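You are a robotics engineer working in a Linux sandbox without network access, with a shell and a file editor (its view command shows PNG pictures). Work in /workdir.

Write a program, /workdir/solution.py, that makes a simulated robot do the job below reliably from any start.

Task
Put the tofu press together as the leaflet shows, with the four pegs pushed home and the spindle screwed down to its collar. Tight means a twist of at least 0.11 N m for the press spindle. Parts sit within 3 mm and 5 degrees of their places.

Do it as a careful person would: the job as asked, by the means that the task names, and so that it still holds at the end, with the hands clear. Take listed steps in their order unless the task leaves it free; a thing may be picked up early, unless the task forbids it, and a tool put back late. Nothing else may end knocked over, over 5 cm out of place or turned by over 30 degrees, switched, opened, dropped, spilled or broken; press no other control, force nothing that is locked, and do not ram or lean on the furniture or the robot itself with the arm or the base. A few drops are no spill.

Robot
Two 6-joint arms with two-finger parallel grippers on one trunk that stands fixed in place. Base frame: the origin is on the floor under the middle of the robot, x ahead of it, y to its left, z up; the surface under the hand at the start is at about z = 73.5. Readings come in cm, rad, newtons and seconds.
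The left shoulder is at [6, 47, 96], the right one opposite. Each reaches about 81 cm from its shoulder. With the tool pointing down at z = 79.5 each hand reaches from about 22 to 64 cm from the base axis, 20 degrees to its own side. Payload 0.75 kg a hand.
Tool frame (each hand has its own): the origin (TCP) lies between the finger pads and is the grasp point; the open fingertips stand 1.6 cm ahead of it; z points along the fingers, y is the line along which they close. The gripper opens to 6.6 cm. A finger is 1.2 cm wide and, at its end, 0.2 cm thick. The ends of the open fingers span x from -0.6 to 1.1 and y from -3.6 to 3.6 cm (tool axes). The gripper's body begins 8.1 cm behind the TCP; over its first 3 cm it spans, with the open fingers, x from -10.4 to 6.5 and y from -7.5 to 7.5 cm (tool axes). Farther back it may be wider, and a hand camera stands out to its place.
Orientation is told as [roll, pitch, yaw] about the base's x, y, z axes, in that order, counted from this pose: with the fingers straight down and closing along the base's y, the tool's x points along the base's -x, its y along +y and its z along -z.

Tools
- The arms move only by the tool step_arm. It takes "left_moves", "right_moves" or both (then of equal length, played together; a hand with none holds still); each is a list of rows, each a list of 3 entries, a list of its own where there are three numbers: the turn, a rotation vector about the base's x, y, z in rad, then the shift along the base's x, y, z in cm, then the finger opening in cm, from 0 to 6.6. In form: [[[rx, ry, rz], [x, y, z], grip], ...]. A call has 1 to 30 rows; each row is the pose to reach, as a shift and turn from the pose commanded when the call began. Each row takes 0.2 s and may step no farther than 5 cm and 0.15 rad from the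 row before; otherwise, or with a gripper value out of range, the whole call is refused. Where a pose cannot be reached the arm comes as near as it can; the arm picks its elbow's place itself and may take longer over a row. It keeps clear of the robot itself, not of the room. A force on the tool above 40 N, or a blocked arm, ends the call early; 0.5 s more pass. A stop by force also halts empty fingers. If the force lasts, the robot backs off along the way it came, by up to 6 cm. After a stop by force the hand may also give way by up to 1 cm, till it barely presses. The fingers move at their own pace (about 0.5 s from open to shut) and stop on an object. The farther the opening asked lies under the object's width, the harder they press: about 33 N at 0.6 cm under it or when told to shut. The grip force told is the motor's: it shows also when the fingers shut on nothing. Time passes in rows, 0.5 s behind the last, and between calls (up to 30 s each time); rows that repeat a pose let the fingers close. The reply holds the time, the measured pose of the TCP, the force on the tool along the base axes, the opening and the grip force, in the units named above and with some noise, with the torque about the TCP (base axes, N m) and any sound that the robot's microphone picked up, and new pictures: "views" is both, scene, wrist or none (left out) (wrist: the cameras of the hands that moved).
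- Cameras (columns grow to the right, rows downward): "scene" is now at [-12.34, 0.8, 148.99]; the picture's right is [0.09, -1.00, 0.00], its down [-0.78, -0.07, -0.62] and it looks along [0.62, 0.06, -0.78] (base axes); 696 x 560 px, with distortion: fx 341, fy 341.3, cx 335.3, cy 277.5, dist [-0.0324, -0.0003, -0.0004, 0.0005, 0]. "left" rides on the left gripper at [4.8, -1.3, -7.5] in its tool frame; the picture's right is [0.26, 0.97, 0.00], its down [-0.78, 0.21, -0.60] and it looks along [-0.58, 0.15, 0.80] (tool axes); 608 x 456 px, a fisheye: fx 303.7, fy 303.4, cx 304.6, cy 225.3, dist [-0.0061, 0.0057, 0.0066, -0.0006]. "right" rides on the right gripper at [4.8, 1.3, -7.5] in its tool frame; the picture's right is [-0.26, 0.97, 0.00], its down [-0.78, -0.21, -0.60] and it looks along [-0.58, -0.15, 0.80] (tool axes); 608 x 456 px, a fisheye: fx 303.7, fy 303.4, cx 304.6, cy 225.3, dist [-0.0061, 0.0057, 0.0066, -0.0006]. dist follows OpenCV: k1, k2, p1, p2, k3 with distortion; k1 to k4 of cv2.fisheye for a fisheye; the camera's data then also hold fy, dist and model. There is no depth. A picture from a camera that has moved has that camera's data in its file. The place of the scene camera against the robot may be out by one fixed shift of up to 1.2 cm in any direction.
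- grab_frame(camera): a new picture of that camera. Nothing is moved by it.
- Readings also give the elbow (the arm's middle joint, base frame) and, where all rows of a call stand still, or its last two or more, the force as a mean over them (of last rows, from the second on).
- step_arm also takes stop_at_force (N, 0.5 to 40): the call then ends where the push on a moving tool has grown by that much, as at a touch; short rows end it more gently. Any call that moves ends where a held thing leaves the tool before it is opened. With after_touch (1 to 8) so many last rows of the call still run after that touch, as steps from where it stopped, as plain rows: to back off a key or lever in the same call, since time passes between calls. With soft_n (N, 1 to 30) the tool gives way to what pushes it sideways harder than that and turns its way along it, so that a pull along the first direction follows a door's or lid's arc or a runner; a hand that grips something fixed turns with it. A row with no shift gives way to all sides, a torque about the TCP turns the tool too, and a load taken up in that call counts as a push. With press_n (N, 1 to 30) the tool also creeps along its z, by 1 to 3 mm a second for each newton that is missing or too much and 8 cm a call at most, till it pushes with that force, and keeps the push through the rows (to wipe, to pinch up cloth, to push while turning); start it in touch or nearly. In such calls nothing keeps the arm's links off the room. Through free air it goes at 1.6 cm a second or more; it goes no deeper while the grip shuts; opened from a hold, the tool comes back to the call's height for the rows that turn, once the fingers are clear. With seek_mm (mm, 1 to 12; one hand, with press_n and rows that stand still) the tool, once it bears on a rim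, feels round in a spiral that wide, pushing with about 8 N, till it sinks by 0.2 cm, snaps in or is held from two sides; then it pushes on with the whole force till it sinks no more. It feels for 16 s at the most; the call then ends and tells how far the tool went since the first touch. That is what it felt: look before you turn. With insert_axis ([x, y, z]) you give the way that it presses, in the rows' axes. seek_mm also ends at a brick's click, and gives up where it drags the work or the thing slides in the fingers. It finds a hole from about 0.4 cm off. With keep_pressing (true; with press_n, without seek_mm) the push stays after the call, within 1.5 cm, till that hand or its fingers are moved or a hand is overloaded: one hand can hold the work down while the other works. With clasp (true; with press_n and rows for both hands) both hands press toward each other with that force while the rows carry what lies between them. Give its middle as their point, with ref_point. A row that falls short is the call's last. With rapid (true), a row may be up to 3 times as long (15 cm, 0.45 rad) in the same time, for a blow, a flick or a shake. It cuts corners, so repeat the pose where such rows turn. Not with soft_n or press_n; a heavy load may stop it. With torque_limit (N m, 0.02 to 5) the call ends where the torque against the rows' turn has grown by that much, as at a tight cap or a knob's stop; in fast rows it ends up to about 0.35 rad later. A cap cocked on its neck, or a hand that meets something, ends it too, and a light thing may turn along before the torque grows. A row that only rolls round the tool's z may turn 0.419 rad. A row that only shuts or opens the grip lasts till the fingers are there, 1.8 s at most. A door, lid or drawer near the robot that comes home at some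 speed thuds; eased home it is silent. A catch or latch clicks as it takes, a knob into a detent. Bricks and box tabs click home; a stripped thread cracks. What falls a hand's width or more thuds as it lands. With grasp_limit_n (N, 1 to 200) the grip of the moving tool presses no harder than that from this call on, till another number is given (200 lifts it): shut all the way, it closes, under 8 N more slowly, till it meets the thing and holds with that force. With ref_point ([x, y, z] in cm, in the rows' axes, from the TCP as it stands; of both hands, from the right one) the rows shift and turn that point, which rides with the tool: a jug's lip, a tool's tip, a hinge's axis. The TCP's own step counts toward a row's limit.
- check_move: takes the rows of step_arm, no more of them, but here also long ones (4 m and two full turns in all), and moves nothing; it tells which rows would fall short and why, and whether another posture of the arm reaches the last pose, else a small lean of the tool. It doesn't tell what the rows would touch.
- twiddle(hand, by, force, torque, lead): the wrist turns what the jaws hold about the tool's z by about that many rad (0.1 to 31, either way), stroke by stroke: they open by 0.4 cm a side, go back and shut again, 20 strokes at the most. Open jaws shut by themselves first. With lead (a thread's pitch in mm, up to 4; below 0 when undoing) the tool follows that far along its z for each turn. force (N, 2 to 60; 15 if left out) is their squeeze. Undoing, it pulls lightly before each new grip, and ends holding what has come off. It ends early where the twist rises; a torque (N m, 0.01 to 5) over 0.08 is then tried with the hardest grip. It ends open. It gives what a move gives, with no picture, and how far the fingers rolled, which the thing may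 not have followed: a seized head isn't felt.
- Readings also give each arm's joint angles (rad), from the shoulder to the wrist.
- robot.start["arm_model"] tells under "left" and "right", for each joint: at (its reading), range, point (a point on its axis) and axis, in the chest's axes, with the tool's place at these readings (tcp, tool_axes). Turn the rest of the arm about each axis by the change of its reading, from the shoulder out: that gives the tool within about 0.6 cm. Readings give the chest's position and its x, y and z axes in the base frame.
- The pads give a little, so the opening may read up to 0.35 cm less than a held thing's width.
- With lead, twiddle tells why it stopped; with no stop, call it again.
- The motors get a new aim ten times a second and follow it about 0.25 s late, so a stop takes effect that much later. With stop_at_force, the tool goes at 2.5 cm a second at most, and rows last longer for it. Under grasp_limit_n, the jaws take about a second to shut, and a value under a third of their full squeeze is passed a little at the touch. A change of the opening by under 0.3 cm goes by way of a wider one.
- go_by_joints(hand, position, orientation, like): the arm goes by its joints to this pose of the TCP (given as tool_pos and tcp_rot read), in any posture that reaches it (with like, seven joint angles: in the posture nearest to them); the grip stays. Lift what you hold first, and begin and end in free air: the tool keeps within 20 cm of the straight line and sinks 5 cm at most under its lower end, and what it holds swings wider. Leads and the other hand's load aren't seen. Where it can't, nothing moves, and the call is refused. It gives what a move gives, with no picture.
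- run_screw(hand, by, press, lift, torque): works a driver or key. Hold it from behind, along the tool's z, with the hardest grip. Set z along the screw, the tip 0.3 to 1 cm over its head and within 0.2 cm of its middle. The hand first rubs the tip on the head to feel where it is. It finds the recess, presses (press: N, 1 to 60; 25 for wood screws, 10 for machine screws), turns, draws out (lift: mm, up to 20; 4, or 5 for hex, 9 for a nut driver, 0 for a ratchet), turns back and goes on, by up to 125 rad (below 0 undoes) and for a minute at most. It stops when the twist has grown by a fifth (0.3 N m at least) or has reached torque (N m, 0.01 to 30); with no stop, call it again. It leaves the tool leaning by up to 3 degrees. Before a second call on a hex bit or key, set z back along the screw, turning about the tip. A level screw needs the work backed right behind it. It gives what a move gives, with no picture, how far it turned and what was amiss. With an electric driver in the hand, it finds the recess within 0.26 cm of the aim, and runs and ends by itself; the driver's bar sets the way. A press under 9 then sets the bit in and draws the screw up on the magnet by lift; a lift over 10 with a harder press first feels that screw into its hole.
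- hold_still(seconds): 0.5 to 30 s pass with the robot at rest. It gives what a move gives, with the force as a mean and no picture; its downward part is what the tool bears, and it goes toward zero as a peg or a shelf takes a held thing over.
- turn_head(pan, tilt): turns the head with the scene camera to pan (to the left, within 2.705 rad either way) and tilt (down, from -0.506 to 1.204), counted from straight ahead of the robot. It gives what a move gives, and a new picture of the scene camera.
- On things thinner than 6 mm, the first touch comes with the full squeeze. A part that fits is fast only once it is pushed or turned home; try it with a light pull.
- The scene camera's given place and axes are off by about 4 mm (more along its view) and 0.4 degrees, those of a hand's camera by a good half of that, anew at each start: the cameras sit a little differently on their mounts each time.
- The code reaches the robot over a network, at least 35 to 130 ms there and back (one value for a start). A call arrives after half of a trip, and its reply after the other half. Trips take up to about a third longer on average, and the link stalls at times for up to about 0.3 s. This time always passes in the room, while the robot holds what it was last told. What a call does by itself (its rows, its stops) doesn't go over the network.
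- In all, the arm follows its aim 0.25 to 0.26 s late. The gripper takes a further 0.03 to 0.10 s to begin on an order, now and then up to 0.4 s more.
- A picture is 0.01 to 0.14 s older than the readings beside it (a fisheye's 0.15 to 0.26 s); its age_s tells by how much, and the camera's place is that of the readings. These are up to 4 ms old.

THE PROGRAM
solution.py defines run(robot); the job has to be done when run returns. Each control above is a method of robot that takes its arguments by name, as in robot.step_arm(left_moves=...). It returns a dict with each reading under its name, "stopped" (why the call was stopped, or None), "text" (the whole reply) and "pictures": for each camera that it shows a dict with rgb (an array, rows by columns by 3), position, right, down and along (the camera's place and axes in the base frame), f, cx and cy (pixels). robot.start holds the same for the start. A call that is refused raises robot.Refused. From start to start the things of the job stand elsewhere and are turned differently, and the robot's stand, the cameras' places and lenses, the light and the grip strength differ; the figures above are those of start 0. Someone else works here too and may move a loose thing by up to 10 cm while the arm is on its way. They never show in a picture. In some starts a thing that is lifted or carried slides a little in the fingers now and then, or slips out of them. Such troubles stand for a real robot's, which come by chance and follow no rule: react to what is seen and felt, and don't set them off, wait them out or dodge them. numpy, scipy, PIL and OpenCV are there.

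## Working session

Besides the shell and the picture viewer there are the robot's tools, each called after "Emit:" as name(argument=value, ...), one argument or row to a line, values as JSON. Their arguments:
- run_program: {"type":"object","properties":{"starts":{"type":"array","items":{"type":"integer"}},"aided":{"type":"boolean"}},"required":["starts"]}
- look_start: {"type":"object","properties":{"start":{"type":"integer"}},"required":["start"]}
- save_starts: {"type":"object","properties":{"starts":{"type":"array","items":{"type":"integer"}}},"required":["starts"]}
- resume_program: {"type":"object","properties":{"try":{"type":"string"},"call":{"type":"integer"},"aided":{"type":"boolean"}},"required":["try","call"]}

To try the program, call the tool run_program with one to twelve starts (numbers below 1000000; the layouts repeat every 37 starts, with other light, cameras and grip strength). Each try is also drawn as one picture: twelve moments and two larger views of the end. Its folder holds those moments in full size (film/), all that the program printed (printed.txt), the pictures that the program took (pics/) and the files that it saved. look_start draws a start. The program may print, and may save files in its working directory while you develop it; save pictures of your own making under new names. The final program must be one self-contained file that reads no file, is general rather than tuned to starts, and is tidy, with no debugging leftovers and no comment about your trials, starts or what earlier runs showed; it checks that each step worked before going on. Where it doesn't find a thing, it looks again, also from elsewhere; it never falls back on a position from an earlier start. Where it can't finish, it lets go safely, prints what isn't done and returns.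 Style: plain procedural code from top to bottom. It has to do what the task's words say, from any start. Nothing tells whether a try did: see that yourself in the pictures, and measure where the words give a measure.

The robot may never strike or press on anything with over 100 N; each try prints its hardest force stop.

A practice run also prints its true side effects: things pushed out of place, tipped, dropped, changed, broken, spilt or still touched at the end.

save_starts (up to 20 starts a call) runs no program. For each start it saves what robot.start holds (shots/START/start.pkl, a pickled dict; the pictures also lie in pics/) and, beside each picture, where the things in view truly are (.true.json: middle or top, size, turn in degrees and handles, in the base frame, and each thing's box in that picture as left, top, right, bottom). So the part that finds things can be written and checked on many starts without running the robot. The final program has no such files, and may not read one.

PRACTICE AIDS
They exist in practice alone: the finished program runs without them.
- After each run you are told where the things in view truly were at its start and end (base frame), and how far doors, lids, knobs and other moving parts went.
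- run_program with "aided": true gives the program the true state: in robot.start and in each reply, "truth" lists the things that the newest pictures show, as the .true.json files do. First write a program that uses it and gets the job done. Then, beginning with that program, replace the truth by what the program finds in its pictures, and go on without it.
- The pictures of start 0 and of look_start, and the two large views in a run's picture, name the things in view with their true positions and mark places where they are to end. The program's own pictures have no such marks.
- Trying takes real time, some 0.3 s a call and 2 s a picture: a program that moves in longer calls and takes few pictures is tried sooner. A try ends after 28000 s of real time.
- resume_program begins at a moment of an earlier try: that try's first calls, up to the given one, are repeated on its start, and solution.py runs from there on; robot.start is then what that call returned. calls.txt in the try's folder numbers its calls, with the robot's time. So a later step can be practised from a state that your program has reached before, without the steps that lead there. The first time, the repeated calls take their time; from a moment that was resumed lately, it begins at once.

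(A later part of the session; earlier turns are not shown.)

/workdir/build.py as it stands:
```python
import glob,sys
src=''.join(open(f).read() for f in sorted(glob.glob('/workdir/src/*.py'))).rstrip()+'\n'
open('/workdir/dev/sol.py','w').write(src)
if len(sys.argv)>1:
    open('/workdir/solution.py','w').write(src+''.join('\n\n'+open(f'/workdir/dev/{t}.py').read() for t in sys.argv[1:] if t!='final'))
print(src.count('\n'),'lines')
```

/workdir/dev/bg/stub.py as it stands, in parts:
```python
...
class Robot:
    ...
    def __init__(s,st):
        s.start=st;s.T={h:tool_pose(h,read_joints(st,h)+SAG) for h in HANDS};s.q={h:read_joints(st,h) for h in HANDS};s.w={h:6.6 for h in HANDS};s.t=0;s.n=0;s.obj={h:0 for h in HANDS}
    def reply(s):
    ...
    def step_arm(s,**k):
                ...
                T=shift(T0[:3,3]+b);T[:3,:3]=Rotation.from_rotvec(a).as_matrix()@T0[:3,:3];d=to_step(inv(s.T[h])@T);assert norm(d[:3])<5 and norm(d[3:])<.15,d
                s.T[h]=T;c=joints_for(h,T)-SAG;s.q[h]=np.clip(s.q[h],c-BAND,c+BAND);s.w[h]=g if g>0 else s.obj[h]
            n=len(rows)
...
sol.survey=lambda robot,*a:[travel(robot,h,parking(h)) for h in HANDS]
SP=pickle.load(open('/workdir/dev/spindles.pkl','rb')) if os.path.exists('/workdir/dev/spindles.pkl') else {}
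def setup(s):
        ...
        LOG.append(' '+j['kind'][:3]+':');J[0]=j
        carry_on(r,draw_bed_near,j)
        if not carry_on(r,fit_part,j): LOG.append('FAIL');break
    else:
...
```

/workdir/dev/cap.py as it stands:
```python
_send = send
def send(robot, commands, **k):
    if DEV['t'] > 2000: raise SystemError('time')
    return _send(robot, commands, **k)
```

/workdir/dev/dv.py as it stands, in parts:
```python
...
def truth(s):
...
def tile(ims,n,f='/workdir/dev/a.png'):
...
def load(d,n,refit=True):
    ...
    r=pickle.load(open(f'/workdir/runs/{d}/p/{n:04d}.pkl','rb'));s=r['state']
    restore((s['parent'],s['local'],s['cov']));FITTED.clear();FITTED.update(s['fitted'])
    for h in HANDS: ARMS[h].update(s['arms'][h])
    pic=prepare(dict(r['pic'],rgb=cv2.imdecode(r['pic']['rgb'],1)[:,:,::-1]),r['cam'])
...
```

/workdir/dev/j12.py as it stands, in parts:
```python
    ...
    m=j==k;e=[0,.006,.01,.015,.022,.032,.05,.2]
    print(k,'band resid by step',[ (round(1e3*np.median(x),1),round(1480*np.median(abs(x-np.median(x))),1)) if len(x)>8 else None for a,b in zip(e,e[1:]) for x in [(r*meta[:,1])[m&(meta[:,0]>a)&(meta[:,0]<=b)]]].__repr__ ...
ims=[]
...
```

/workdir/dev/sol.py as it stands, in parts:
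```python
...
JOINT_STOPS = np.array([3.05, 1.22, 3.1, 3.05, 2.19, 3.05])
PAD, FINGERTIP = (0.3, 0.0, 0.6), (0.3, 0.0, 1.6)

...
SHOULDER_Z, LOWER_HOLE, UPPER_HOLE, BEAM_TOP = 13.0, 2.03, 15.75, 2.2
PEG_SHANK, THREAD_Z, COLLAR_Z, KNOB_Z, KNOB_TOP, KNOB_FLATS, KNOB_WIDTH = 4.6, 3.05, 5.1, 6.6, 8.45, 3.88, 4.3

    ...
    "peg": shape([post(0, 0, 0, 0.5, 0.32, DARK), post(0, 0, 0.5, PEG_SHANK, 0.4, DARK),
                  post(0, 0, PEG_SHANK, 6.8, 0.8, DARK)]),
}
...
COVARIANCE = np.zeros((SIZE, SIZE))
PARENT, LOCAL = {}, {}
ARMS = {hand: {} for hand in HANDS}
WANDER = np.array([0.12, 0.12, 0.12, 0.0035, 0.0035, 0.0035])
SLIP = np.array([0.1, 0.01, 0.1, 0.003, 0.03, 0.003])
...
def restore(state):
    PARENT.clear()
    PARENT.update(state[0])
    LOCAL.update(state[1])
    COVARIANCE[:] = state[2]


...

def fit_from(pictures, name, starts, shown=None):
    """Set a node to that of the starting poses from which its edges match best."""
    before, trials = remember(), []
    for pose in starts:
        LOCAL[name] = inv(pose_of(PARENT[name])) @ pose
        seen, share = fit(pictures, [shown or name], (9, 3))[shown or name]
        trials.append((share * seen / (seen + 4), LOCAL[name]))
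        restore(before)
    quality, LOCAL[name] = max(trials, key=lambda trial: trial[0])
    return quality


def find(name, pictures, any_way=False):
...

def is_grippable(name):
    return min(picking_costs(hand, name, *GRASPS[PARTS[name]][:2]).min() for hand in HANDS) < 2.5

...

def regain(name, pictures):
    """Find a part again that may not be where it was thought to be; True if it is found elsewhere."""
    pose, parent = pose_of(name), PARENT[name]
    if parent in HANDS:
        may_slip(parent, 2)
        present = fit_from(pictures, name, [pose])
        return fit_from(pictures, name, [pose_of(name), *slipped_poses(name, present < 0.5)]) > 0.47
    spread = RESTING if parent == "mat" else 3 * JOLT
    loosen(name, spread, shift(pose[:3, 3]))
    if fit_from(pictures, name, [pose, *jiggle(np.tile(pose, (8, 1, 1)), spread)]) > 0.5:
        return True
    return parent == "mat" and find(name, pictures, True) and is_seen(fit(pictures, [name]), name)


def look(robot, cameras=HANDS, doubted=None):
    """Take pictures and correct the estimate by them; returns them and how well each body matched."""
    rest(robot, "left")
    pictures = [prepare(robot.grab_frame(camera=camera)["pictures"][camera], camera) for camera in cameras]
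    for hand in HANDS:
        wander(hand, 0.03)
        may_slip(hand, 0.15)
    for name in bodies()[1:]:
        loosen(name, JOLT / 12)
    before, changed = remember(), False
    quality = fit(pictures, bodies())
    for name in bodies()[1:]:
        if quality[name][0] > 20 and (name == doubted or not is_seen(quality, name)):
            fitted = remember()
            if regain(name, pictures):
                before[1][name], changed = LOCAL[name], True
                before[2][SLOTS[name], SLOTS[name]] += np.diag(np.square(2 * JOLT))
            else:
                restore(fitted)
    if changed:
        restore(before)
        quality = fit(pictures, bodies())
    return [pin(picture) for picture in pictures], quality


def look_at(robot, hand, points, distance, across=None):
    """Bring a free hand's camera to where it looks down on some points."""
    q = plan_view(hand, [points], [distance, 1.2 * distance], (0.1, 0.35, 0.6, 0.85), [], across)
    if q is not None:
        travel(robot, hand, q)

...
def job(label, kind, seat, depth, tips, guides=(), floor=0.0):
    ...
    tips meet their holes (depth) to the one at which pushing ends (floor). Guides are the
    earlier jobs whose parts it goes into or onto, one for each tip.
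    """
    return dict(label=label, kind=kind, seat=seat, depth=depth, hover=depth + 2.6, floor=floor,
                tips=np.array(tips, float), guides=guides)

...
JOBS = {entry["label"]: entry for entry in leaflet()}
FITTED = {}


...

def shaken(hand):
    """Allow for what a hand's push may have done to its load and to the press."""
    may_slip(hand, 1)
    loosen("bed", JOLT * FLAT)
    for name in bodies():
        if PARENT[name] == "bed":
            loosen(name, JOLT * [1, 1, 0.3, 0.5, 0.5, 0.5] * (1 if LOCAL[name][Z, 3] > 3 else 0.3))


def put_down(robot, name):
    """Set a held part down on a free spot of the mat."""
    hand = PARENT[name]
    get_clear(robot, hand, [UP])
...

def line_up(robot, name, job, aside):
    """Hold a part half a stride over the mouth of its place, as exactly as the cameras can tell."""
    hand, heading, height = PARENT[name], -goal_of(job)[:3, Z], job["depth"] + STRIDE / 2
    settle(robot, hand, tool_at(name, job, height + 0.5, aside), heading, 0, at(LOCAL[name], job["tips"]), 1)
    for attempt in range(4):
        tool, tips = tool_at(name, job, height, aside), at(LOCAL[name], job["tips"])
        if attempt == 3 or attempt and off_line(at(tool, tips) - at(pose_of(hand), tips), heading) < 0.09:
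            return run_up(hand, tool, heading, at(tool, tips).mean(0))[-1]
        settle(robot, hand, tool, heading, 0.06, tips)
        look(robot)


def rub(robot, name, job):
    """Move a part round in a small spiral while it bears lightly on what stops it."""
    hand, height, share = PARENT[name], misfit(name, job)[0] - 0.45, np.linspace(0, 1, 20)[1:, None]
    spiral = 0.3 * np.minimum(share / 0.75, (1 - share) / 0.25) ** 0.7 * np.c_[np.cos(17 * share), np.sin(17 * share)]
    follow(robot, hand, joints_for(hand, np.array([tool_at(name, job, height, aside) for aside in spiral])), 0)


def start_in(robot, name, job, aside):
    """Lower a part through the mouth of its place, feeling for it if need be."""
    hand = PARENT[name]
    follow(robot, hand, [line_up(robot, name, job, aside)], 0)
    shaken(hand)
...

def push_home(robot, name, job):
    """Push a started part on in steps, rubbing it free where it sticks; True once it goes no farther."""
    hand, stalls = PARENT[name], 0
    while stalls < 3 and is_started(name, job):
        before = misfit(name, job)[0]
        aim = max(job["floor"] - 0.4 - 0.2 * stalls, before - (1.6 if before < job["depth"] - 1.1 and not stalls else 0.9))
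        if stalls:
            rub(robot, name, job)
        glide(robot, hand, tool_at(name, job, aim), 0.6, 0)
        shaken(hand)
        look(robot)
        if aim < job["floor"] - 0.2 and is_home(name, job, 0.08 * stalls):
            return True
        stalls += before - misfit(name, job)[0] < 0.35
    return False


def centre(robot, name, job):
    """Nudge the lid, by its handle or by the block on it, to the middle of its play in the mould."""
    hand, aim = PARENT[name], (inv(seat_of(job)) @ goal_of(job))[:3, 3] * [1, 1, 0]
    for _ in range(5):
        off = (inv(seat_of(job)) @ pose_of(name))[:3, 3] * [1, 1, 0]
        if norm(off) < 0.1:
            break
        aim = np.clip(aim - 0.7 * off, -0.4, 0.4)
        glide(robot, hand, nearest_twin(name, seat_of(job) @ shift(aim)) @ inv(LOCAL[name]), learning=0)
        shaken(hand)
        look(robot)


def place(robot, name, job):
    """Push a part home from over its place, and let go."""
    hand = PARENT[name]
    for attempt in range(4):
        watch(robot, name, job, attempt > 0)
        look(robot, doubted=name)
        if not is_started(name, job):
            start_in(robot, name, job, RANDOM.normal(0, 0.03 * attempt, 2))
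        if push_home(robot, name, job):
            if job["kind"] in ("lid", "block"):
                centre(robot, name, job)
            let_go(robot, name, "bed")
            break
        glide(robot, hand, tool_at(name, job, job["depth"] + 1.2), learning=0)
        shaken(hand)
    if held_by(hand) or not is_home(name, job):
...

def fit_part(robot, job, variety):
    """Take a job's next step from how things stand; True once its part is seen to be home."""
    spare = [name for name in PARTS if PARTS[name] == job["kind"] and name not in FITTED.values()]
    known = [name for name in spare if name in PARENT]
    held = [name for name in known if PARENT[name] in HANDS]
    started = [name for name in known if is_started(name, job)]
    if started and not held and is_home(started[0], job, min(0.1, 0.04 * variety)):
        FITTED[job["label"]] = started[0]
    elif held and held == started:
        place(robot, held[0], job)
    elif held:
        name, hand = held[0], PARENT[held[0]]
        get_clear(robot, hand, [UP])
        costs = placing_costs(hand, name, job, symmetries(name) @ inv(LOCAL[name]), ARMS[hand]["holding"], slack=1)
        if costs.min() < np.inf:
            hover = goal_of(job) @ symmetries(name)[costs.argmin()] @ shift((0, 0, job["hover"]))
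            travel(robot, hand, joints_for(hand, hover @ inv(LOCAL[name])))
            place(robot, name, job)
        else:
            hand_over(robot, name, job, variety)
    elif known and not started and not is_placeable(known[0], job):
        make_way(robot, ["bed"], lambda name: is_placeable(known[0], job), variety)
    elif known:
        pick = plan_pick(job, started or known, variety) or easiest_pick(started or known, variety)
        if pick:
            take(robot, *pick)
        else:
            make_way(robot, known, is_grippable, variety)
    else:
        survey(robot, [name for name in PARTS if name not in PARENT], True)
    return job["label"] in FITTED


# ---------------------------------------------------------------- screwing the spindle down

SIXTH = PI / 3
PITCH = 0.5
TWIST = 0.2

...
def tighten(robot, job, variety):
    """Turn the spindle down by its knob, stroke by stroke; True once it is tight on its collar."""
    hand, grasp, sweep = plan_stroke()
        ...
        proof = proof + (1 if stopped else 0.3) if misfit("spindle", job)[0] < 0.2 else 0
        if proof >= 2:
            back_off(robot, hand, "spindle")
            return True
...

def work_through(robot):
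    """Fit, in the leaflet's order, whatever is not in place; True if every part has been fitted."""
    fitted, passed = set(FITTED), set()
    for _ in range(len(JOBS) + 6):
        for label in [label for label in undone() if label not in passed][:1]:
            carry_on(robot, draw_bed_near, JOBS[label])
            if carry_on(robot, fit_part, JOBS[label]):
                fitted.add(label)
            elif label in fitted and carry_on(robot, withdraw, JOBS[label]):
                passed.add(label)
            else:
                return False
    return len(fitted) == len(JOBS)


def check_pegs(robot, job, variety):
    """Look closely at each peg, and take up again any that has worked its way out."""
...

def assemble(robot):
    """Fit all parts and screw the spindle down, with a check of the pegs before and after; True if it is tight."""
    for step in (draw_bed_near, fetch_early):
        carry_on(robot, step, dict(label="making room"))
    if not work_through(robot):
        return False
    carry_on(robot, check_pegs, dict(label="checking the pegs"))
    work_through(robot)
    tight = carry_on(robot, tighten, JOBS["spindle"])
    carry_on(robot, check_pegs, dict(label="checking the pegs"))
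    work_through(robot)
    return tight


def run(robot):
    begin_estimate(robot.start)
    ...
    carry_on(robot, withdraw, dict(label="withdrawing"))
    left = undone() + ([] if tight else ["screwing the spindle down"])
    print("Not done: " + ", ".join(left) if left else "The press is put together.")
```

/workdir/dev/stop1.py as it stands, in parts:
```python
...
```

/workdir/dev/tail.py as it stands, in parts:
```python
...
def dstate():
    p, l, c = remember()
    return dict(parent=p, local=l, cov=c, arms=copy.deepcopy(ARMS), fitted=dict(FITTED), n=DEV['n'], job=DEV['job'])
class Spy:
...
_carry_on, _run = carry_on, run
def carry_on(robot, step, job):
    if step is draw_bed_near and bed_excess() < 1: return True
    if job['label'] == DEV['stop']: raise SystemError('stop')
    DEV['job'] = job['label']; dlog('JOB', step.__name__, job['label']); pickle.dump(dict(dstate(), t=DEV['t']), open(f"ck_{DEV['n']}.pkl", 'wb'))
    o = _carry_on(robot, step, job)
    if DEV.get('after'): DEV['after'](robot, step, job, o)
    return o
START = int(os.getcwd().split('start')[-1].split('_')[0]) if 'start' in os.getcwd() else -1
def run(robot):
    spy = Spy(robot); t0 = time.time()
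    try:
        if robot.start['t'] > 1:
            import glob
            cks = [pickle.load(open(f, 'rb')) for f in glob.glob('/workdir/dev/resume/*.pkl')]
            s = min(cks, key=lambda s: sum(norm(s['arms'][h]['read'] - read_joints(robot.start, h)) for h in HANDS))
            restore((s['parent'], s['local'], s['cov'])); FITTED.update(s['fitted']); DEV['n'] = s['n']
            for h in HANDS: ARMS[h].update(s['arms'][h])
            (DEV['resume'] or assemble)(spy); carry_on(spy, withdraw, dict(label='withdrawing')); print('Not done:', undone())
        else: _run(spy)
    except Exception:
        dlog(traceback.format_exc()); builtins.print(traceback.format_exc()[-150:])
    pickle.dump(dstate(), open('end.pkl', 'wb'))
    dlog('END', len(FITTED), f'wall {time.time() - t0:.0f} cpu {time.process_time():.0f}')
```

```bash
cd /workdir/dev; cat > e_tmp.py <<'E'
from ed import *
func('45','fit_from','''
def fit_from(pictures, name, starts, shown=None):
    """Set a node to that of the starting poses from which its edges match best; the first is favoured."""
    before, trials = remember(), []
    for pose in starts:
        LOCAL[name] = inv(pose_of(PARENT[name])) @ pose
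        seen, share = fit(pictures, [shown or name], (9, 3))[shown or name]
        trials.append((share * seen / (seen + 4) - 0.02 * bool(trials), LOCAL[name]))
        restore(before)
    quality, LOCAL[name] = max(trials, key=lambda trial: trial[0])
    return quality
''')
func('65','regain','''
def regain(name, pictures):
    """Find a part again that may not be where it was thought to be; True if it is found."""
    pose, parent, slides = pose_of(name), PARENT[name], np.arange(-1.6, 1.7, 0.4)
    if parent in HANDS:
        may_slip(parent, 2)
        present = fit_from(pictures, name, [pose])
        return fit_from(pictures, name, [pose_of(name), *slipped_poses(name, present < 0.5)]) > 0.45
    spread, starts = RESTING, [pose]
    if name == "bed":
        spread, starts = RESTING * [1, 1, 0, 0, 0, 0.4], [pose, *pose @ shift(grid([0], slides, [0]))]
    elif parent == "bed":
        spread, starts = 3 * JOLT, [pose, *pose @ shift(grid([0], [0], slides * 0.7))]
        starts += [pose_of("bed") @ SEATS[name]] if name in SEATS else []
    loosen(name, spread, shift(pose[:3, 3]))
    if fit_from(pictures, name, [*starts, *jiggle(np.tile(pose, (8, 1, 1)), spread)]) > 0.49:
        return True
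    return parent == "mat" and find(name, pictures, True) and is_seen(fit(pictures, [name]), name)
''')
func('65','look','''
def look(robot, cameras=HANDS, doubted=None):
    """Take pictures and correct the estimate by them; returns them and how well each body matched."""
    rest(robot, "left")
    pictures = [prepare(robot.grab_frame(camera=camera)["pictures"][camera], camera) for camera in cameras]
    for hand in HANDS:
        wander(hand, 0.03)
        may_slip(hand, 0.15)
    for name in bodies()[1:]:
        loosen(name, JOLT / 12 * (FLAT if name == "bed" else 1))
    before = remember()
    quality = fit(pictures, bodies())
    # The bed comes first, as it carries other parts along.
    for names in (bodies()[1:2], bodies()[2:]):
        changed = False
        for name in names:
            if quality[name][0] > 20 and (name == doubted or not is_seen(quality, name)):
                fitted = remember()
                if name == "bed":
                    restore(before)
                if regain(name, pictures):
                    before[1][name], changed = LOCAL[name], True
                    before[2][SLOTS[name], SLOTS[name]] += np.diag(np.square(JOLT * (3 * FLAT if name == "bed" else 2)))
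                else:
                    restore(fitted)
        if changed:
            restore(before)
            quality = fit(pictures, bodies())
    return [pin(picture) for picture in pictures], quality
''')
sub('30','PARENT, LOCAL = {}, {}\n','PARENT, LOCAL = {}, {}\nFITTED, SEATS = {}, {}  # the part of each finished job, and each such part\'s seat in the bed\'s axes\n')
sub('70','FITTED = {}\n','''# Once a part of the second kind is in, those of the first kind can no longer leave their places.
HELD_DOWN_BY = {"upright": "slat", "slat": "lid", "long side": "short side", "short side": "lid", "lid": "block",
                "block": "spindle", "beam": "spindle"}
''')
func('70','shaken','''
def shaken(hand):
    """Allow for what a hand's push may have done to its load, to the bed, and to the parts within their play."""
    may_slip(hand, 1)
    loosen("bed", JOLT * FLAT)
    for name in bodies():
        if PARENT[name] == "bed":
            loosen(name, JOLT * [1, 1, 0.3, 0.5, 0.5, 0.5] * (1 if LOCAL[name][Z, 3] > 3 else 0.3))
            if name in SEATS:
                free = 9 * (PARTS[name] in ("peg", "spindle"))
                constrain(name, "bed", SEATS[name], [0.3, 0.3, 0.2 + free, 0.08, 0.08, 0.08 + free])
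''')
func('70','line_up','''
def line_up(robot, name, job, aside):
    """Hold a part half a stride over the mouth of its place, as exactly as the cameras can tell."""
    hand, heading, height = PARENT[name], -goal_of(job)[:3, Z], job["depth"] + STRIDE / 2
    settle(robot, hand, tool_at(name, job, height + 0.5, aside), heading, 0, at(LOCAL[name], job["tips"]), 1)
    for attempt in range(3):
        tool, tips = tool_at(name, job, height, aside), at(LOCAL[name], job["tips"])
        if off_line(at(tool, tips) - at(pose_of(hand), tips), heading) < 0.08 * attempt:
            break
        settle(robot, hand, tool, heading, 0.06, tips)
        look(robot)


def approach(name, job, aside):
    """The postures of the run-up that ends half a stride inside the mouth of a part's place."""
    tool = tool_at(name, job, job["depth"] + STRIDE / 2, aside)
    return run_up(PARENT[name], tool, -goal_of(job)[:3, Z], at(tool @ LOCAL[name], job["tips"]).mean(0))


def look_after_push(robot, name):
    shaken(PARENT[name])
    look(robot, doubted="bed" if PARTS[name] == "peg" else None)
''')
func('70','start_in','''
def start_in(robot, name, job):
    """Bring a part through the mouth of its place; where it lands on the rim, try again a little aside."""
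    hand, twin = PARENT[name], nearest_twin(name, goal_of(job))
    aside = -0.06 * twin[Z, :2]  # a level push rises a little as it sets off
    line_up(robot, name, job, aside)
    follow(robot, hand, approach(name, job, aside)[-1:], 0)
    for _ in range(5):
        error = (at(inv(nearest_twin(name, goal_of(job))) @ pose_of(name), job["tips"]) - job["tips"]).mean(0)
        if error[Z] < job["depth"] - 0.2:
            break
        aside = np.clip(0.5 * aside - 0.3 * error[:2] + RANDOM.normal(0, 0.04, 2), -0.2, 0.2)
        far, near, there, beyond = approach(name, job, aside)
        follow(robot, hand, [there, near, far, far, near, *np.linspace(there, beyond, 4)], 0)
    look_after_push(robot, name)
    if not is_started(name, job):
        rub(robot, name, job)
        look_after_push(robot, name)
''')
func('70','push_home','''
def push_home(robot, name, job):
    """Push a started part on in steps, rubbing it free where it sticks; True once it goes no farther."""
    hand, level, stalls = PARENT[name], job["kind"] == "peg", 0
    while stalls < 4 and is_started(name, job):
        before = misfit(name, job)[0]
        step = 1.0 if level or before > job["depth"] - 1.1 else 1.6
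        aim = max(job["floor"] - (0.2 if level else 0.4), before - step) - (0.05 if level else 0.2) * stalls
        glide(robot, hand, tool_at(name, job, aim), 0.6, 0)
        look_after_push(robot, name)
        if aim < job["floor"] - 0.15 and is_home(name, job, 0.3 if level else 0.06 * stalls):
            return True
        if before - misfit(name, job)[0] < 0.35:
            stalls += 1
            rub(robot, name, job)
            look_after_push(robot, name)
    return False


def draw_out(robot, hand):
    """Draw a hand's load straight back along its own axis, if it is in or at the mouth of its place."""
    name = held_by(hand)
    if name and name != "bed":
        job = job_for(name)
        height, aside, _ = misfit(name, job)
        if -2 < height < job["depth"] + 0.6 and aside < 2.5:
            glide(robot, hand, shift((job["depth"] + 1.2 - height) * pose_of(name)[:3, Z]) @ pose_of(hand), learning=0)
            look_after_push(robot, name)


def poke(robot, name, job):
    """Push a started peg home with the fingertips, which leave it again without dragging it."""
    hand, tool = plan_poke(name, job)

    def tool_before(height):
        return goal_of(job) @ shift((0, 0, height)) @ tool

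    travel(robot, hand, joints_for(hand, tool_before(misfit(name, job)[0] + POKE_RUN)), POKE_OPENING)
    look(robot, [hand])
    for gap in (1.9, 0.9):
        glide(robot, hand, tool_before(misfit(name, job)[0] + gap), 0.6)
    look(robot, [hand])
    for _ in range(3):
        short = (inv(goal_of(job)) @ pose_of(hand) @ inv(tool))[Z, 3]
        if short > 0.03:
            glide(robot, hand, tool_before(-0.25 - short * (short < 0.4)), 0.25, 0)
    LOCAL[name] = LOCAL[name] @ shift((0, 0, -misfit(name, job)[0]))
    glide(robot, hand, tool_before(0.6), 0.15, 0)
    glide(robot, hand, tool_before(POKE_RUN))
    loosen(name, JOLT)
    shaken(hand)
    look(robot, [hand], name)
''')
func('70','place','''
def place(robot, name, job):
    """Push a part home from over its place, and let go."""
    for attempt in range(4):
        watch(robot, name, job, attempt > 0)
        look(robot, doubted=name)
        if not is_started(name, job):
            start_in(robot, name, job)
        if push_home(robot, name, job):
            if job["kind"] in ("lid", "block"):
                centre(robot, name, job)
            return let_go(robot, name, "bed")
        draw_out(robot, PARENT[name])
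    raise RuntimeError("it does not go in")
''')
func('70','fit_part','''
def fit_part(robot, job, variety):
    """Take a job's next step from how things stand; True once its part is seen to be home."""
    spare = [name for name in PARTS if PARTS[name] == job["kind"] and name not in SEATS]
    known = [name for name in spare if name in PARENT]
    held = [name for name in known if PARENT[name] in HANDS]
    started = [name for name in known if is_started(name, job)]
    if held and held == started:
        place(robot, held[0], job)
    elif held:
        name, hand = held[0], PARENT[held[0]]
        get_clear(robot, hand, [UP])
        costs = placing_costs(hand, name, job, symmetries(name) @ inv(LOCAL[name]), ARMS[hand]["holding"], slack=1)
        if costs.min() < np.inf:
            hover = goal_of(job) @ symmetries(name)[costs.argmin()] @ shift((0, 0, job["hover"]))
            travel(robot, hand, joints_for(hand, hover @ inv(LOCAL[name])))
            place(robot, name, job)
        else:
            hand_over(robot, name, job, variety)
    elif started and is_home(started[0], job, min(0.1, 0.03 * (variety + job["tries"]))):
        FITTED[job["label"]], SEATS[started[0]] = started[0], inv(pose_of("bed")) @ nearest_twin(started[0], seat_of(job))
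        job["tries"] = 0
    elif started and job["kind"] == "peg" and variety % 3 < 2:
        job["tries"] += 1
        poke(robot, started[0], job)
    elif known and not started and not is_placeable(known[0], job):
        make_way(robot, ["bed"], lambda name: is_placeable(known[0], job), variety)
    elif known:
        job["tries"] += bool(started)
        pick = plan_pick(job, started or known, variety) or easiest_pick(started or known, variety)
        if pick:
            take(robot, *pick)
        else:
            make_way(robot, known, is_grippable, variety)
    else:
        survey(robot, [name for name in PARTS if name not in PARENT], True)
    return job["label"] in FITTED
''')
sub('70','guides=guides)','guides=guides, tries=0)')
sub('70','''    earlier jobs whose parts it goes into or onto, one for each tip.
''','''    earlier jobs whose parts it goes into or onto, one for each tip. Tries counts how often it
    has had to be pushed again.
''')
sub('50','''def is_grippable(name):''','''POKE_OPENING, POKE_RUN = 0.4, 3.2


def plan_poke(name, job):
    """The hand, and its pose in a peg's axes, that has the nearly shut fingertips on the end of the peg's head."""
    heading, tilt, roll = grid(np.arange(16) * PI / 8, np.arange(0.1, 1.15, 0.2), np.arange(16) * PI / 8).T
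    tools = turn(Z, heading) @ turn(Y, PI - tilt) @ turn(Z, roll)
    foremost = at(tools, grid((-0.5, 0.5), np.multiply(BOTH, 0.25 + POKE_OPENING / 2), [0]))[..., Z].min(1)
    tools = shift(np.outer(PEG_LENGTH - foremost, UP)) @ tools @ inv(shift(FINGERTIP))
    poses = goal_of(job) @ shift(grid([0], [0], (-0.2, misfit(name, job)[0] + POKE_RUN)))
    costs = np.array([holding_costs(hand, name, poses, tools, 1.0, standoff=0) + tilt ** 2 for hand in HANDS])
    k, g = np.unravel_index((costs + RANDOM.uniform(0, 0.3, costs.shape)).argmin(), costs.shape)
    if costs[k, g] == np.inf:
        raise RuntimeError("no fingertip can get at the peg")
    return HANDS[k], tools[g]


def is_grippable(name):''')
sub('10','(0.3, 0.0, 1.6)','(0.42, 0.0, 1.57)')
sub('20','''PEG_SHANK, THREAD_Z, COLLAR_Z, KNOB_Z, KNOB_TOP, KNOB_FLATS, KNOB_WIDTH = 4.6, 3.05,''','''PEG_SHANK, PEG_LENGTH = 4.6, 6.8
THREAD_Z, COLLAR_Z, KNOB_Z, KNOB_TOP, KNOB_FLATS, KNOB_WIDTH = 3.05,''')
sub('20','PEG_SHANK, 6.8, 0.8','PEG_SHANK, PEG_LENGTH, 0.8')
func('70','carry_on','''
def carry_on(robot, step, job):
    """Repeat a step until it reports success; after a setback, draw both hands clear and look round."""
    setbacks, clear = 0, True
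    for _ in range(30):
        try:
            if not clear:
                clear = True
                for hand in HANDS:
                    draw_out(robot, hand)
                    get_clear(robot, hand, [UP] if held_by(hand) else [-pose_of(hand)[:3, Z], UP])
                if "bed" in PARENT:
                    look(robot, ["scene", *HANDS])
            if step(robot, job, setbacks):
                return True
        except (RuntimeError, LookupError, ValueError, robot.Refused) as setback:
            print(f"{job['label']}: {setback}")
            setbacks, clear = setbacks + 1, False
            if setbacks > 7:
                break
    return False
''')
func('70','undone','''
def is_in_place(label):
    """Whether a job's part has been fitted and, as far as the estimate tells, still is."""
    held_down = any(PARTS[name] == HELD_DOWN_BY.get(JOBS[label]["kind"]) for name in SEATS)
    return label in FITTED and (held_down or is_home(FITTED[label], JOBS[label], slack=0.14))


def inspect(robot, job, variety):
    """Look closely at a fitted part, and count it as loose again if it is not home."""
    name = FITTED[job["label"]]
    hand = "left" if pose_of(name)[Y, 3] > pose_of("bed")[Y, 3] - 3 else "right"
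    points = at(pose_of(name), model(name)["points"])
    look_at(robot, hand, points, 9 + np.ptp(points, axis=0).max(), [pose_of(name)[:3, Z]] * 3)
    loosen(name, JOLT)
    look(robot, [hand], name)
    if not is_home(name, job, slack=0.04):
        del FITTED[job["label"]], SEATS[name]
    return True
''')
func('70','work_through','''
def work_through(robot):
    """Fit, in the leaflet's order, whatever is not in place; True if every part then is."""
    for _ in range(3 * len(JOBS)):
        job = next((job for label, job in JOBS.items() if not is_in_place(label)), None)
        if job is None:
            break
        if job["label"] in FITTED:
            carry_on(robot, inspect, job)
        else:
            carry_on(robot, draw_bed_near, job)
            if not carry_on(robot, fit_part, job):
                break
    return len(FITTED) == len(JOBS)
''')
func('70','check_pegs','''
def secure_pegs(robot):
    """Go round the pegs, the upper ones first, pushing home any that has worked out, until all four are seen home."""
    sound = 0
    for job in 4 * [job for job in JOBS.values() if job["kind"] == "peg"][::-1]:
        if job["label"] in FITTED:
            carry_on(robot, inspect, job)
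        sound = sound + 1 if job["label"] in FITTED else int(carry_on(robot, fit_part, job))
        if sound == 4:
            break
''')
func('70','assemble','''
def assemble(robot):
    """Fit all parts and screw the spindle down; True if it is tight.

    Screwing rocks the pegs loose, so they are seen to before the last turn and after it.
    """
    for step in (draw_bed_near, fetch_early):
        carry_on(robot, step, dict(label="making room"))
    tight = False
    if work_through(robot):
        for stop_height in (0.45, -np.inf):
            tight = carry_on(robot, tighten, dict(JOBS["spindle"], stop_height=stop_height))
            secure_pegs(robot)
    return tight
''')
sub('70','''"""Turn the spindle down by its knob, stroke by stroke; True once it is tight on its collar."""''','''"""Turn the spindle down by its knob, stroke by stroke, to the job's stop height or until it is tight on its collar."""''')
sub('70','        if proof >= 2:\n','        if proof >= 2 or misfit("spindle", job)[0] < job["stop_height"]:\n')
sub('70','''    FITTED.clear()
    tight = carry''','''    tight = carry''')
sub('70','left = undone() + (','left = [label for label in JOBS if not is_in_place(label)] + (')
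sub('30','''    PARENT.clear()
    COVARIANCE[:] = 0
''','''    for table in (PARENT, FITTED, SEATS):
        table.clear()
    COVARIANCE[:] = 0
''')
E
python e_tmp.py; cd ..; python build.py; cd dev
python - <<'E'
import re
s=open('stub.py').read()
s=s.replace("read_joints(st,h)+SAG)","read_joints(st,h)+lead(h,read_joints(st,h)))").replace("c=joints_for(h,T)-SAG;s.q[h]=np.clip(s.q[h],c-BAND,c+BAND)","c=joints_for(h,T);l=lead(h,c);B=lead(h,c,1)-l;c=c-l;s.q[h]=np.clip(s.q[h],c-B,c+B)")
open('stub.py','w').write(s)
s=open('tail.py').read()
s=s.replace("fitted=dict(FITTED),","fitted=dict(FITTED), seats=dict(SEATS),").replace("FITTED.update(s['fitted']);","FITTED.update(s['fitted']); SEATS.update(s['seats']);").replace("undone()","[l for l in JOBS if not is_in_place(l)]")
open('tail.py','w').write(s)
s=open('dv.py').read()
s=s.replace("FITTED.update(s['fitted'])","FITTED.update(s['fitted']);SEATS.clear();SEATS.update(s.get('seats') or {n:LOCAL[n] for n in FITTED.values()})")
open('dv.py','w').write(s)
open('cap.py','w').write('''_send = send
def send(robot, *a, **k):
    if DEV['t'] > 2300: raise SystemError('time')
    return _send(robot, *a, **k)
''')
import pickle
SP=pickle.load(open('spindles.pkl','rb'));print(len(SP),list(SP.items())[:1])
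E
```

```text
2217 lines
15 [(3, array([[ 0.72768838, -0.19363834, -0.65800746, 68.28905014],
       [-0.57724292,  0.34528161, -0.73998055, -5.5889722 ],
       [ 0.37048648,  0.9183054 ,  0.13948105, 76.28297297],
       [ 0.        ,  0.        ,  0.        ,  1.        ]]))]
```

```bash
cd /workdir/dev; cat > /tmp/a.py <<'E'
import sys;sys.path.insert(0,'/workdir/dev')
from top import *
SP=pickle.load(open('spindles.pkl','rb'))
print({k:(v[:2,3].round().tolist(),round(v[2,2],1)) for k,v in SP.items()}.__repr__().replace('np.float64',''))
ims=[]
for s in (4,23,30,26,29,36):
    PARENT.clear()
    for n,T in truth(s).items(): put(n,None,T,JOLT)
    if s in SP: put('spindle',None,SP[s],JOLT)
    ims.append(top(4,str(s)))
for d in (41,60,66):
    state(f'011_start{d}');ims.append(top(4,f'end{d}'))
tile(ims,3)
E
python /tmp/a.py; python sm.py '011*41' '011*60' '011*66' | cut -c1-260
```

```text
{3: ([68.0, -6.0], (0.1)), 6: ([67.0, -22.0], (1.0)), 7: ([65.0, -36.0], (1.0)), 10: ([66.0, -23.0], (1.0)), 8: ([63.0, -29.0], (1.0)), 4: ([72.0, -11.0], (1.0)), 5: ([64.0, -26.0], (1.0)), 12: ([46.0, -18.0], (1.0)), 16: ([38.0, -37.0], (1.0)), 18: ([66.0, -5.0], (1.0)), 19: ([70.0, -28.0], (1.0)), 21: ([53.0, -37.0], (1.0)), 23: ([62.0, -33.0], (-1.0)), 26: ([70.0, -12.0], (1.0)), 29: ([65.0, -37.0], (1.0))}
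== 011_start41

26 t48 dra making room: Gl10 SLIDbed
74 t147 fit left upright: Gr60 Gl44=5.22 ....0.5 S2.94 P1.98 P0.37 P0.07 =0.06 
133 t224 fit right upright: Gr59 ! upright is out of reach ! upright is out of reach ! upright is out of reach ! upright is out of reach ! upright is out of reach ! upright is out of reach ! upright is out of reach ! upright is out of reach
159 t260 wit withdrawing: ! right upright, lower left peg, lo END 1 wall 735 cpu 47
== 011_start60

25 t41 fit left upright: Gr59 Gl63=6.25 .....0.8 ....0.9 ....1.8 S3.06 P2.22 P0.57 P-0.01 =0.03 
99 t131 fit right upright: Gr30=5.66 ...0.3 S3.11 P2.24 P0.75 P0.07 =0.03 
141 t171 fit lower left peg: Gr15 Gl44=7.51 .....1.8 .1.1 ...0.4 S4.11 P3.23 P1.67 P0.11 P0.02 =-0.02 
217 t254 fit lower right peg: Gr0 Gl42=7.66 .....2.5 ....0.3 S4.17 P3.46 P2.16 P1.81 P1.71 ~P1.58 ~P1.03 ~P0.66 ~P0.13 =0.16  ! it is not home yet
310 t370 fit left slat: Gl30=2.44 .....1.4 ....0.9 ...0.3 S0.41 P0.04 =0.04 
359 t422 fit right slat: ! spindle is no longer where it ! slat is out of reach ! slat is out of reach ! slat is out of reach ! slat is out of reach ! slat is out of reach ! slat is out of reach ! slat is out of reach
362 t438 wit withdrawing: ! right slat, far long side, near l END 5 wall 1513 cpu 99
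== 011_start66

25 t41 fit left upright: Gr59=4.33 .....2.6 ....1.4 ....2.3 S3.30 ~r3.03 P2.73 ~P2.48 ~P4.75  ! right arm cannot reach Gl100 ! grasp does not suit yet Gr47=5.77 .....1.0 ....0.5 S3.03 P2.18 P0.86 P0.06 =0.04 
160 t247 fit right upright: Gr50=6.08 ....0.2 S2.70 P1.91 P0.94 P0.08 =0.11 
204 t297 fit lower left peg: Gr0 Gl54=7.71 ....0.9 S4.08 P3.16 P1.71 P0.25 P0.14 ~P0.01 =0.03 
272 t375 fit lower right peg: Gr0 ! there is no room to set peg d Gl87 ! grasp does not suit yet ! there is no room to set peg d Gr111 ! grasp does not suit yet ! there is no room to set peg d Gl55 ! grasp does not suit yet ! there is no room to set peg d Gr95
347 t499 wit withdrawing: ! there is no room to set peg d ! there is no room to set peg d ! there is no room to set peg d ! there is no room to set peg d ! there is no room to set peg d ! there is no room to set peg d ! there is no room to set peg d ! there is
```

View /workdir/dev/a.png

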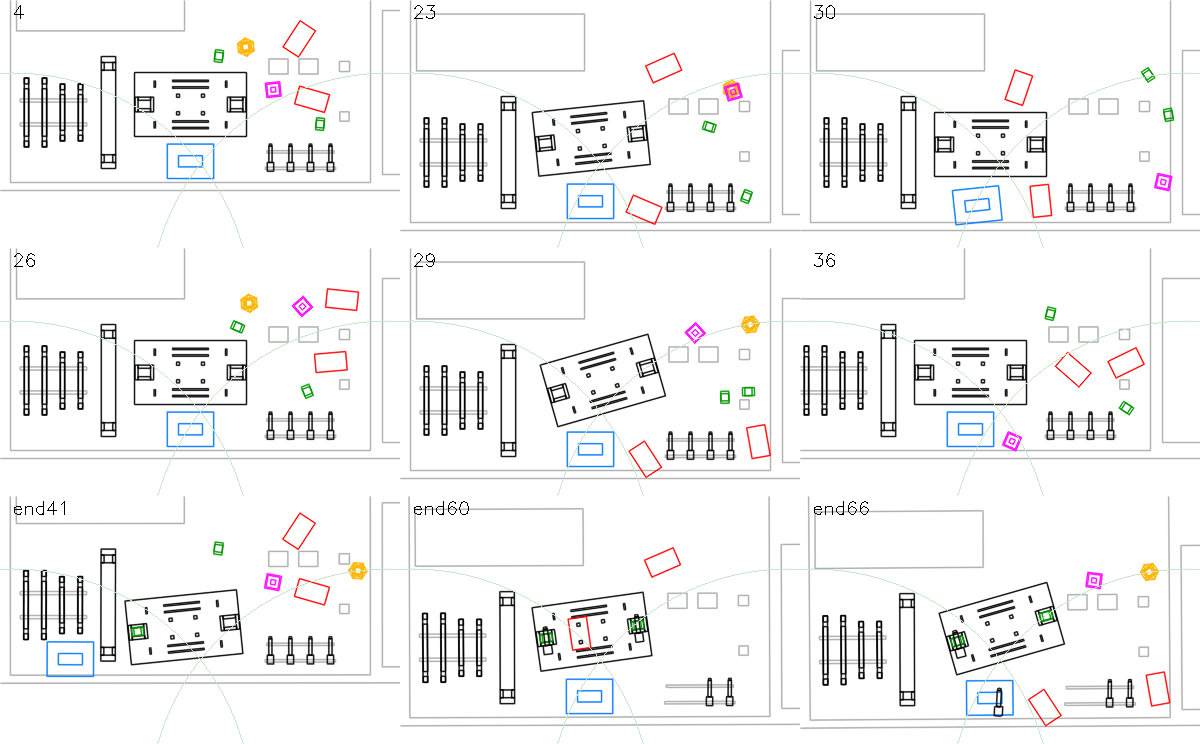

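```bash
cd /workdir/dev; cat > /tmp/a.py <<'E'
import sys;sys.path.insert(0,'/workdir/dev')
from dv import *
state('011_start41');n=[u for u in ('upright 1','upright 2') if PARENT[u]=='mat'][0]
print(to_step(pose_of(n)),pose_of('mat')[:3,3])
tools,w,p=GRASPS['upright']
for h in ['right']:
  for skew in (0,.15,-.15,.3,-.3):
    pads=inv(pose_of(n))@shift((pose_of(n)@tools@shift(PAD))[...,:3,3]);T=pose_of(n)@pads@turn(Z,skew)@inv(pads)@tools
    R=np.array([T,shift(4*UP)@T,T@shift((0,0,-2.5)),T@shift((0,0,-5))]);q=joints_for(h,R);l=leeway(q).min(0);s,g=np.unravel_index(l.argmax(),l.shape)
    print(skew,l.max().round(3),leeway(q)[:,s,g],q[0,s,g],tools[s,g][:3,3],(leeway(q)[0]>0).sum())
state('011_start60');n=[u for u in ('slat 1','slat 2') if PARENT[u]=='mat'][0]
print(to_step(pose_of(n)),floor_gaps(n,pose_of(n)[None]))
P=presses_on(n);print([holding_costs(h,n,[pose_of(n)],P,0).min() for h in HANDS])
r=LOCAL[n]
for m in [(0,0,.45),(0,0,-.45),(0,0,.7),(0,0,-.7),(0,0,1),(0,0,-1),(-2,0,.7),(-2,0,-.7),(0,-5,0),(0,-10,0),(0,-10,.45),(-7,3,0),(0,-14,.7)]:
    LOCAL[n]=shift((*m[:2],0))@r@turn(Z,m[2]);print(m,picking_costs('right',n,*GRASPS['slat'][:2]).min().round(2),floor_gaps(n,pose_of(n)[None]),holding_costs('right',n,[pose_of('mat')@r,pose_of(n)],P,0).min().round(2))
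E
python /tmp/a.py
```

```text
[70.983 -4.509 74.571 -0.001  0.002 -0.125] [67.363  2.538 74.544]
0 -0.223 [-0.223 -0.223 -0.223 -0.223] [ 0.714  1.413  0.197 -0.657  2.147  2.219] [-0.     0.267  5.115] 0
0.15 -0.223 [-0.223 -0.223 -0.223 -0.223] [ 0.732  1.414  0.197 -0.722  2.063  2.102] [-0.     0.267  5.115] 0
-0.15 -0.223 [-0.223 -0.223 -0.223 -0.223] [ 0.693  1.412  0.197 -0.578  2.223  2.348] [-0.     0.267  5.115] 0
0.3 -0.025 [-0.025  0.046  0.124  0.226] [ 0.713  1.245  0.543 -1.593  0.529  1.699] [-0.539  0.    15.4  ] 0
-0.3 -0.223 [-0.223 -0.223 -0.223 -0.223] [ 0.671  1.412  0.197 -0.483  2.288  2.49 ] [-0.     0.267  5.115] 0
[ 67.499 -15.513  74.693  -0.002  -0.006   0.408] [4.719]
[np.float64(inf), np.float64(0.16268070782138808)]
(0, 0, 0.45) inf [4.958] 0.31
(0, 0, -0.45) inf [5.663] 0.23
(0, 0, 0.7) inf [4.984] 0.47
(0, 0, -0.7) inf [6.226] 0.44
(0, 0, 1) inf [4.433] 0.48
(0, 0, -1) 0.71 [6.601] 0.43
(-2, 0, 0.7) inf [3.15] 0.28
(-2, 0, -0.7) 0.94 [4.336] 0.32
(0, -5, 0) inf [8.213] 0.16
(0, -10, 0) inf [12.738] 0.23
(0, -10, 0.45) inf [12.188] 0.19
(-7, 3, 0) inf [-1.] 0.44
(0, -14, 0.7) 0.66 [15.898] 0.22
```

```bash
cd /workdir/dev; grep -h SLID ../runs/01[01]*/log.txt | cut -c1-150; cat > /tmp/a.py <<'E'
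import sys;sys.path.insert(0,'/workdir/dev')
from dv import *
state('011_start66',272);j=JOBS['lower right peg'];n=[p for p in PARTS if p[:3]=='peg' and PARENT[p]=='mat'][0]
def show(t):
    print(t,[(c.min().round(2),int((c<9).sum()),int((c<2).sum())) for h in HANDS for c in [final_costs(h,n,j)]].__repr__().replace('np.float64',''))
show('all');print(bed_excess(),bed_frame()[:2])
for o in ('lid','slat 1','slat 2'): without(o,lambda:show(o))
for d,k in ((56,279),(58,245),(42,219),(55,240),(49,302)):
    state(f'011_start{d}',k);n=[p for p in PARTS if p[:3]=='peg' and PARENT[p]=='mat'][0];show(d)
E
python /tmp/a.py; W=200 ./lg 011_start66 272 300 'GRIP|PRINT'
```

```text
  74  147.2 SLID bed left [ 0.99 10.    0.   -0.    0.    0.  ] [51.26  4.16 74.67] 96.0
  53   94.8 SLID bed left [ 1.14  0.9  -0.   -0.    0.    0.1 ] [49.23 -1.31 74.72] 101.0
 505  639.2 SLID slat 2 right [-3.36 -0.98 -0.01 -0.   -0.    0.1 ] [ 63.05 -12.98  75.19] 76.0
 288  371.8 SLID bed right [ 0.03  0.99 -0.    0.    0.    0.1 ] [53.14  7.29 74.62] 92.0
  53   99.8 SLID bed left [ 3.54  1.04 -0.01  0.    0.    0.1 ] [51.53  4.39 74.75] 94.0
  52   87.6 SLID bed left [-0.04  3.5  -0.02  0.    0.    0.  ] [51.32  6.62 74.61] 92.0
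  55   95.7 SLID bed left [ 1.05  0.99 -0.01  0.    0.    0.1 ] [51.16  3.38 74.61] 95.0
 466  604.7 SLID slat 2 right [ 3.49  0.37  0.01  0.   -0.   -0.1 ] [ 67.07 -35.41  74.72] 169.0
all [((inf), 0, 0), ((0.85), 36, 32)]
-0.5035453886434371 [[ 0.275  0.961 -0.001 50.973]
 [-0.961  0.275 -0.002 -0.338]]
lid [((inf), 0, 0), ((0.85), 36, 32)]
slat 1 [((inf), 0, 0), ((0.85), 36, 32)]
slat 2 [((inf), 0, 0), ((0.85), 36, 32)]
56 [((1.08), 34, 28), ((0.88), 34, 30)]
58 [((0.9), 34, 30), ((0.88), 28, 28)]
42 [((2.37), 14, 0), ((0.84), 34, 34)]
55 [((0.88), 34, 28), ((0.86), 32, 26)]
49 [((1.02), 32, 30), ((0.88), 30, 30)]
 281 395.0 GRIP right peg 3 w 0.38 0.8 at [0.6 0. 3.1] z [-1. 0. -0.] tilt 0 off [0.08 0. -0.06 -0. 0. 0.]
 282 396.2 PRINT lower right peg: there is no room to set the peg down
 296 420.4 GRIP left peg 3 w 1.42 1.6 at [-0.52 0.14 5.4] z [0.95 -0.25 0.17] tilt 87 off [0.08 0. -0.06 -0. 0. 0.]
 298 423.5 PRINT lower right peg: the grasp does not suit yet
 298 423.5 PRINT lower right peg: there is no room to set the peg down
```

```bash
cd /workdir; echo "DEV['stop'] = 'making room'" > dev/stop1.py; python build.py tail stop1
```

```text
2217 lines
```

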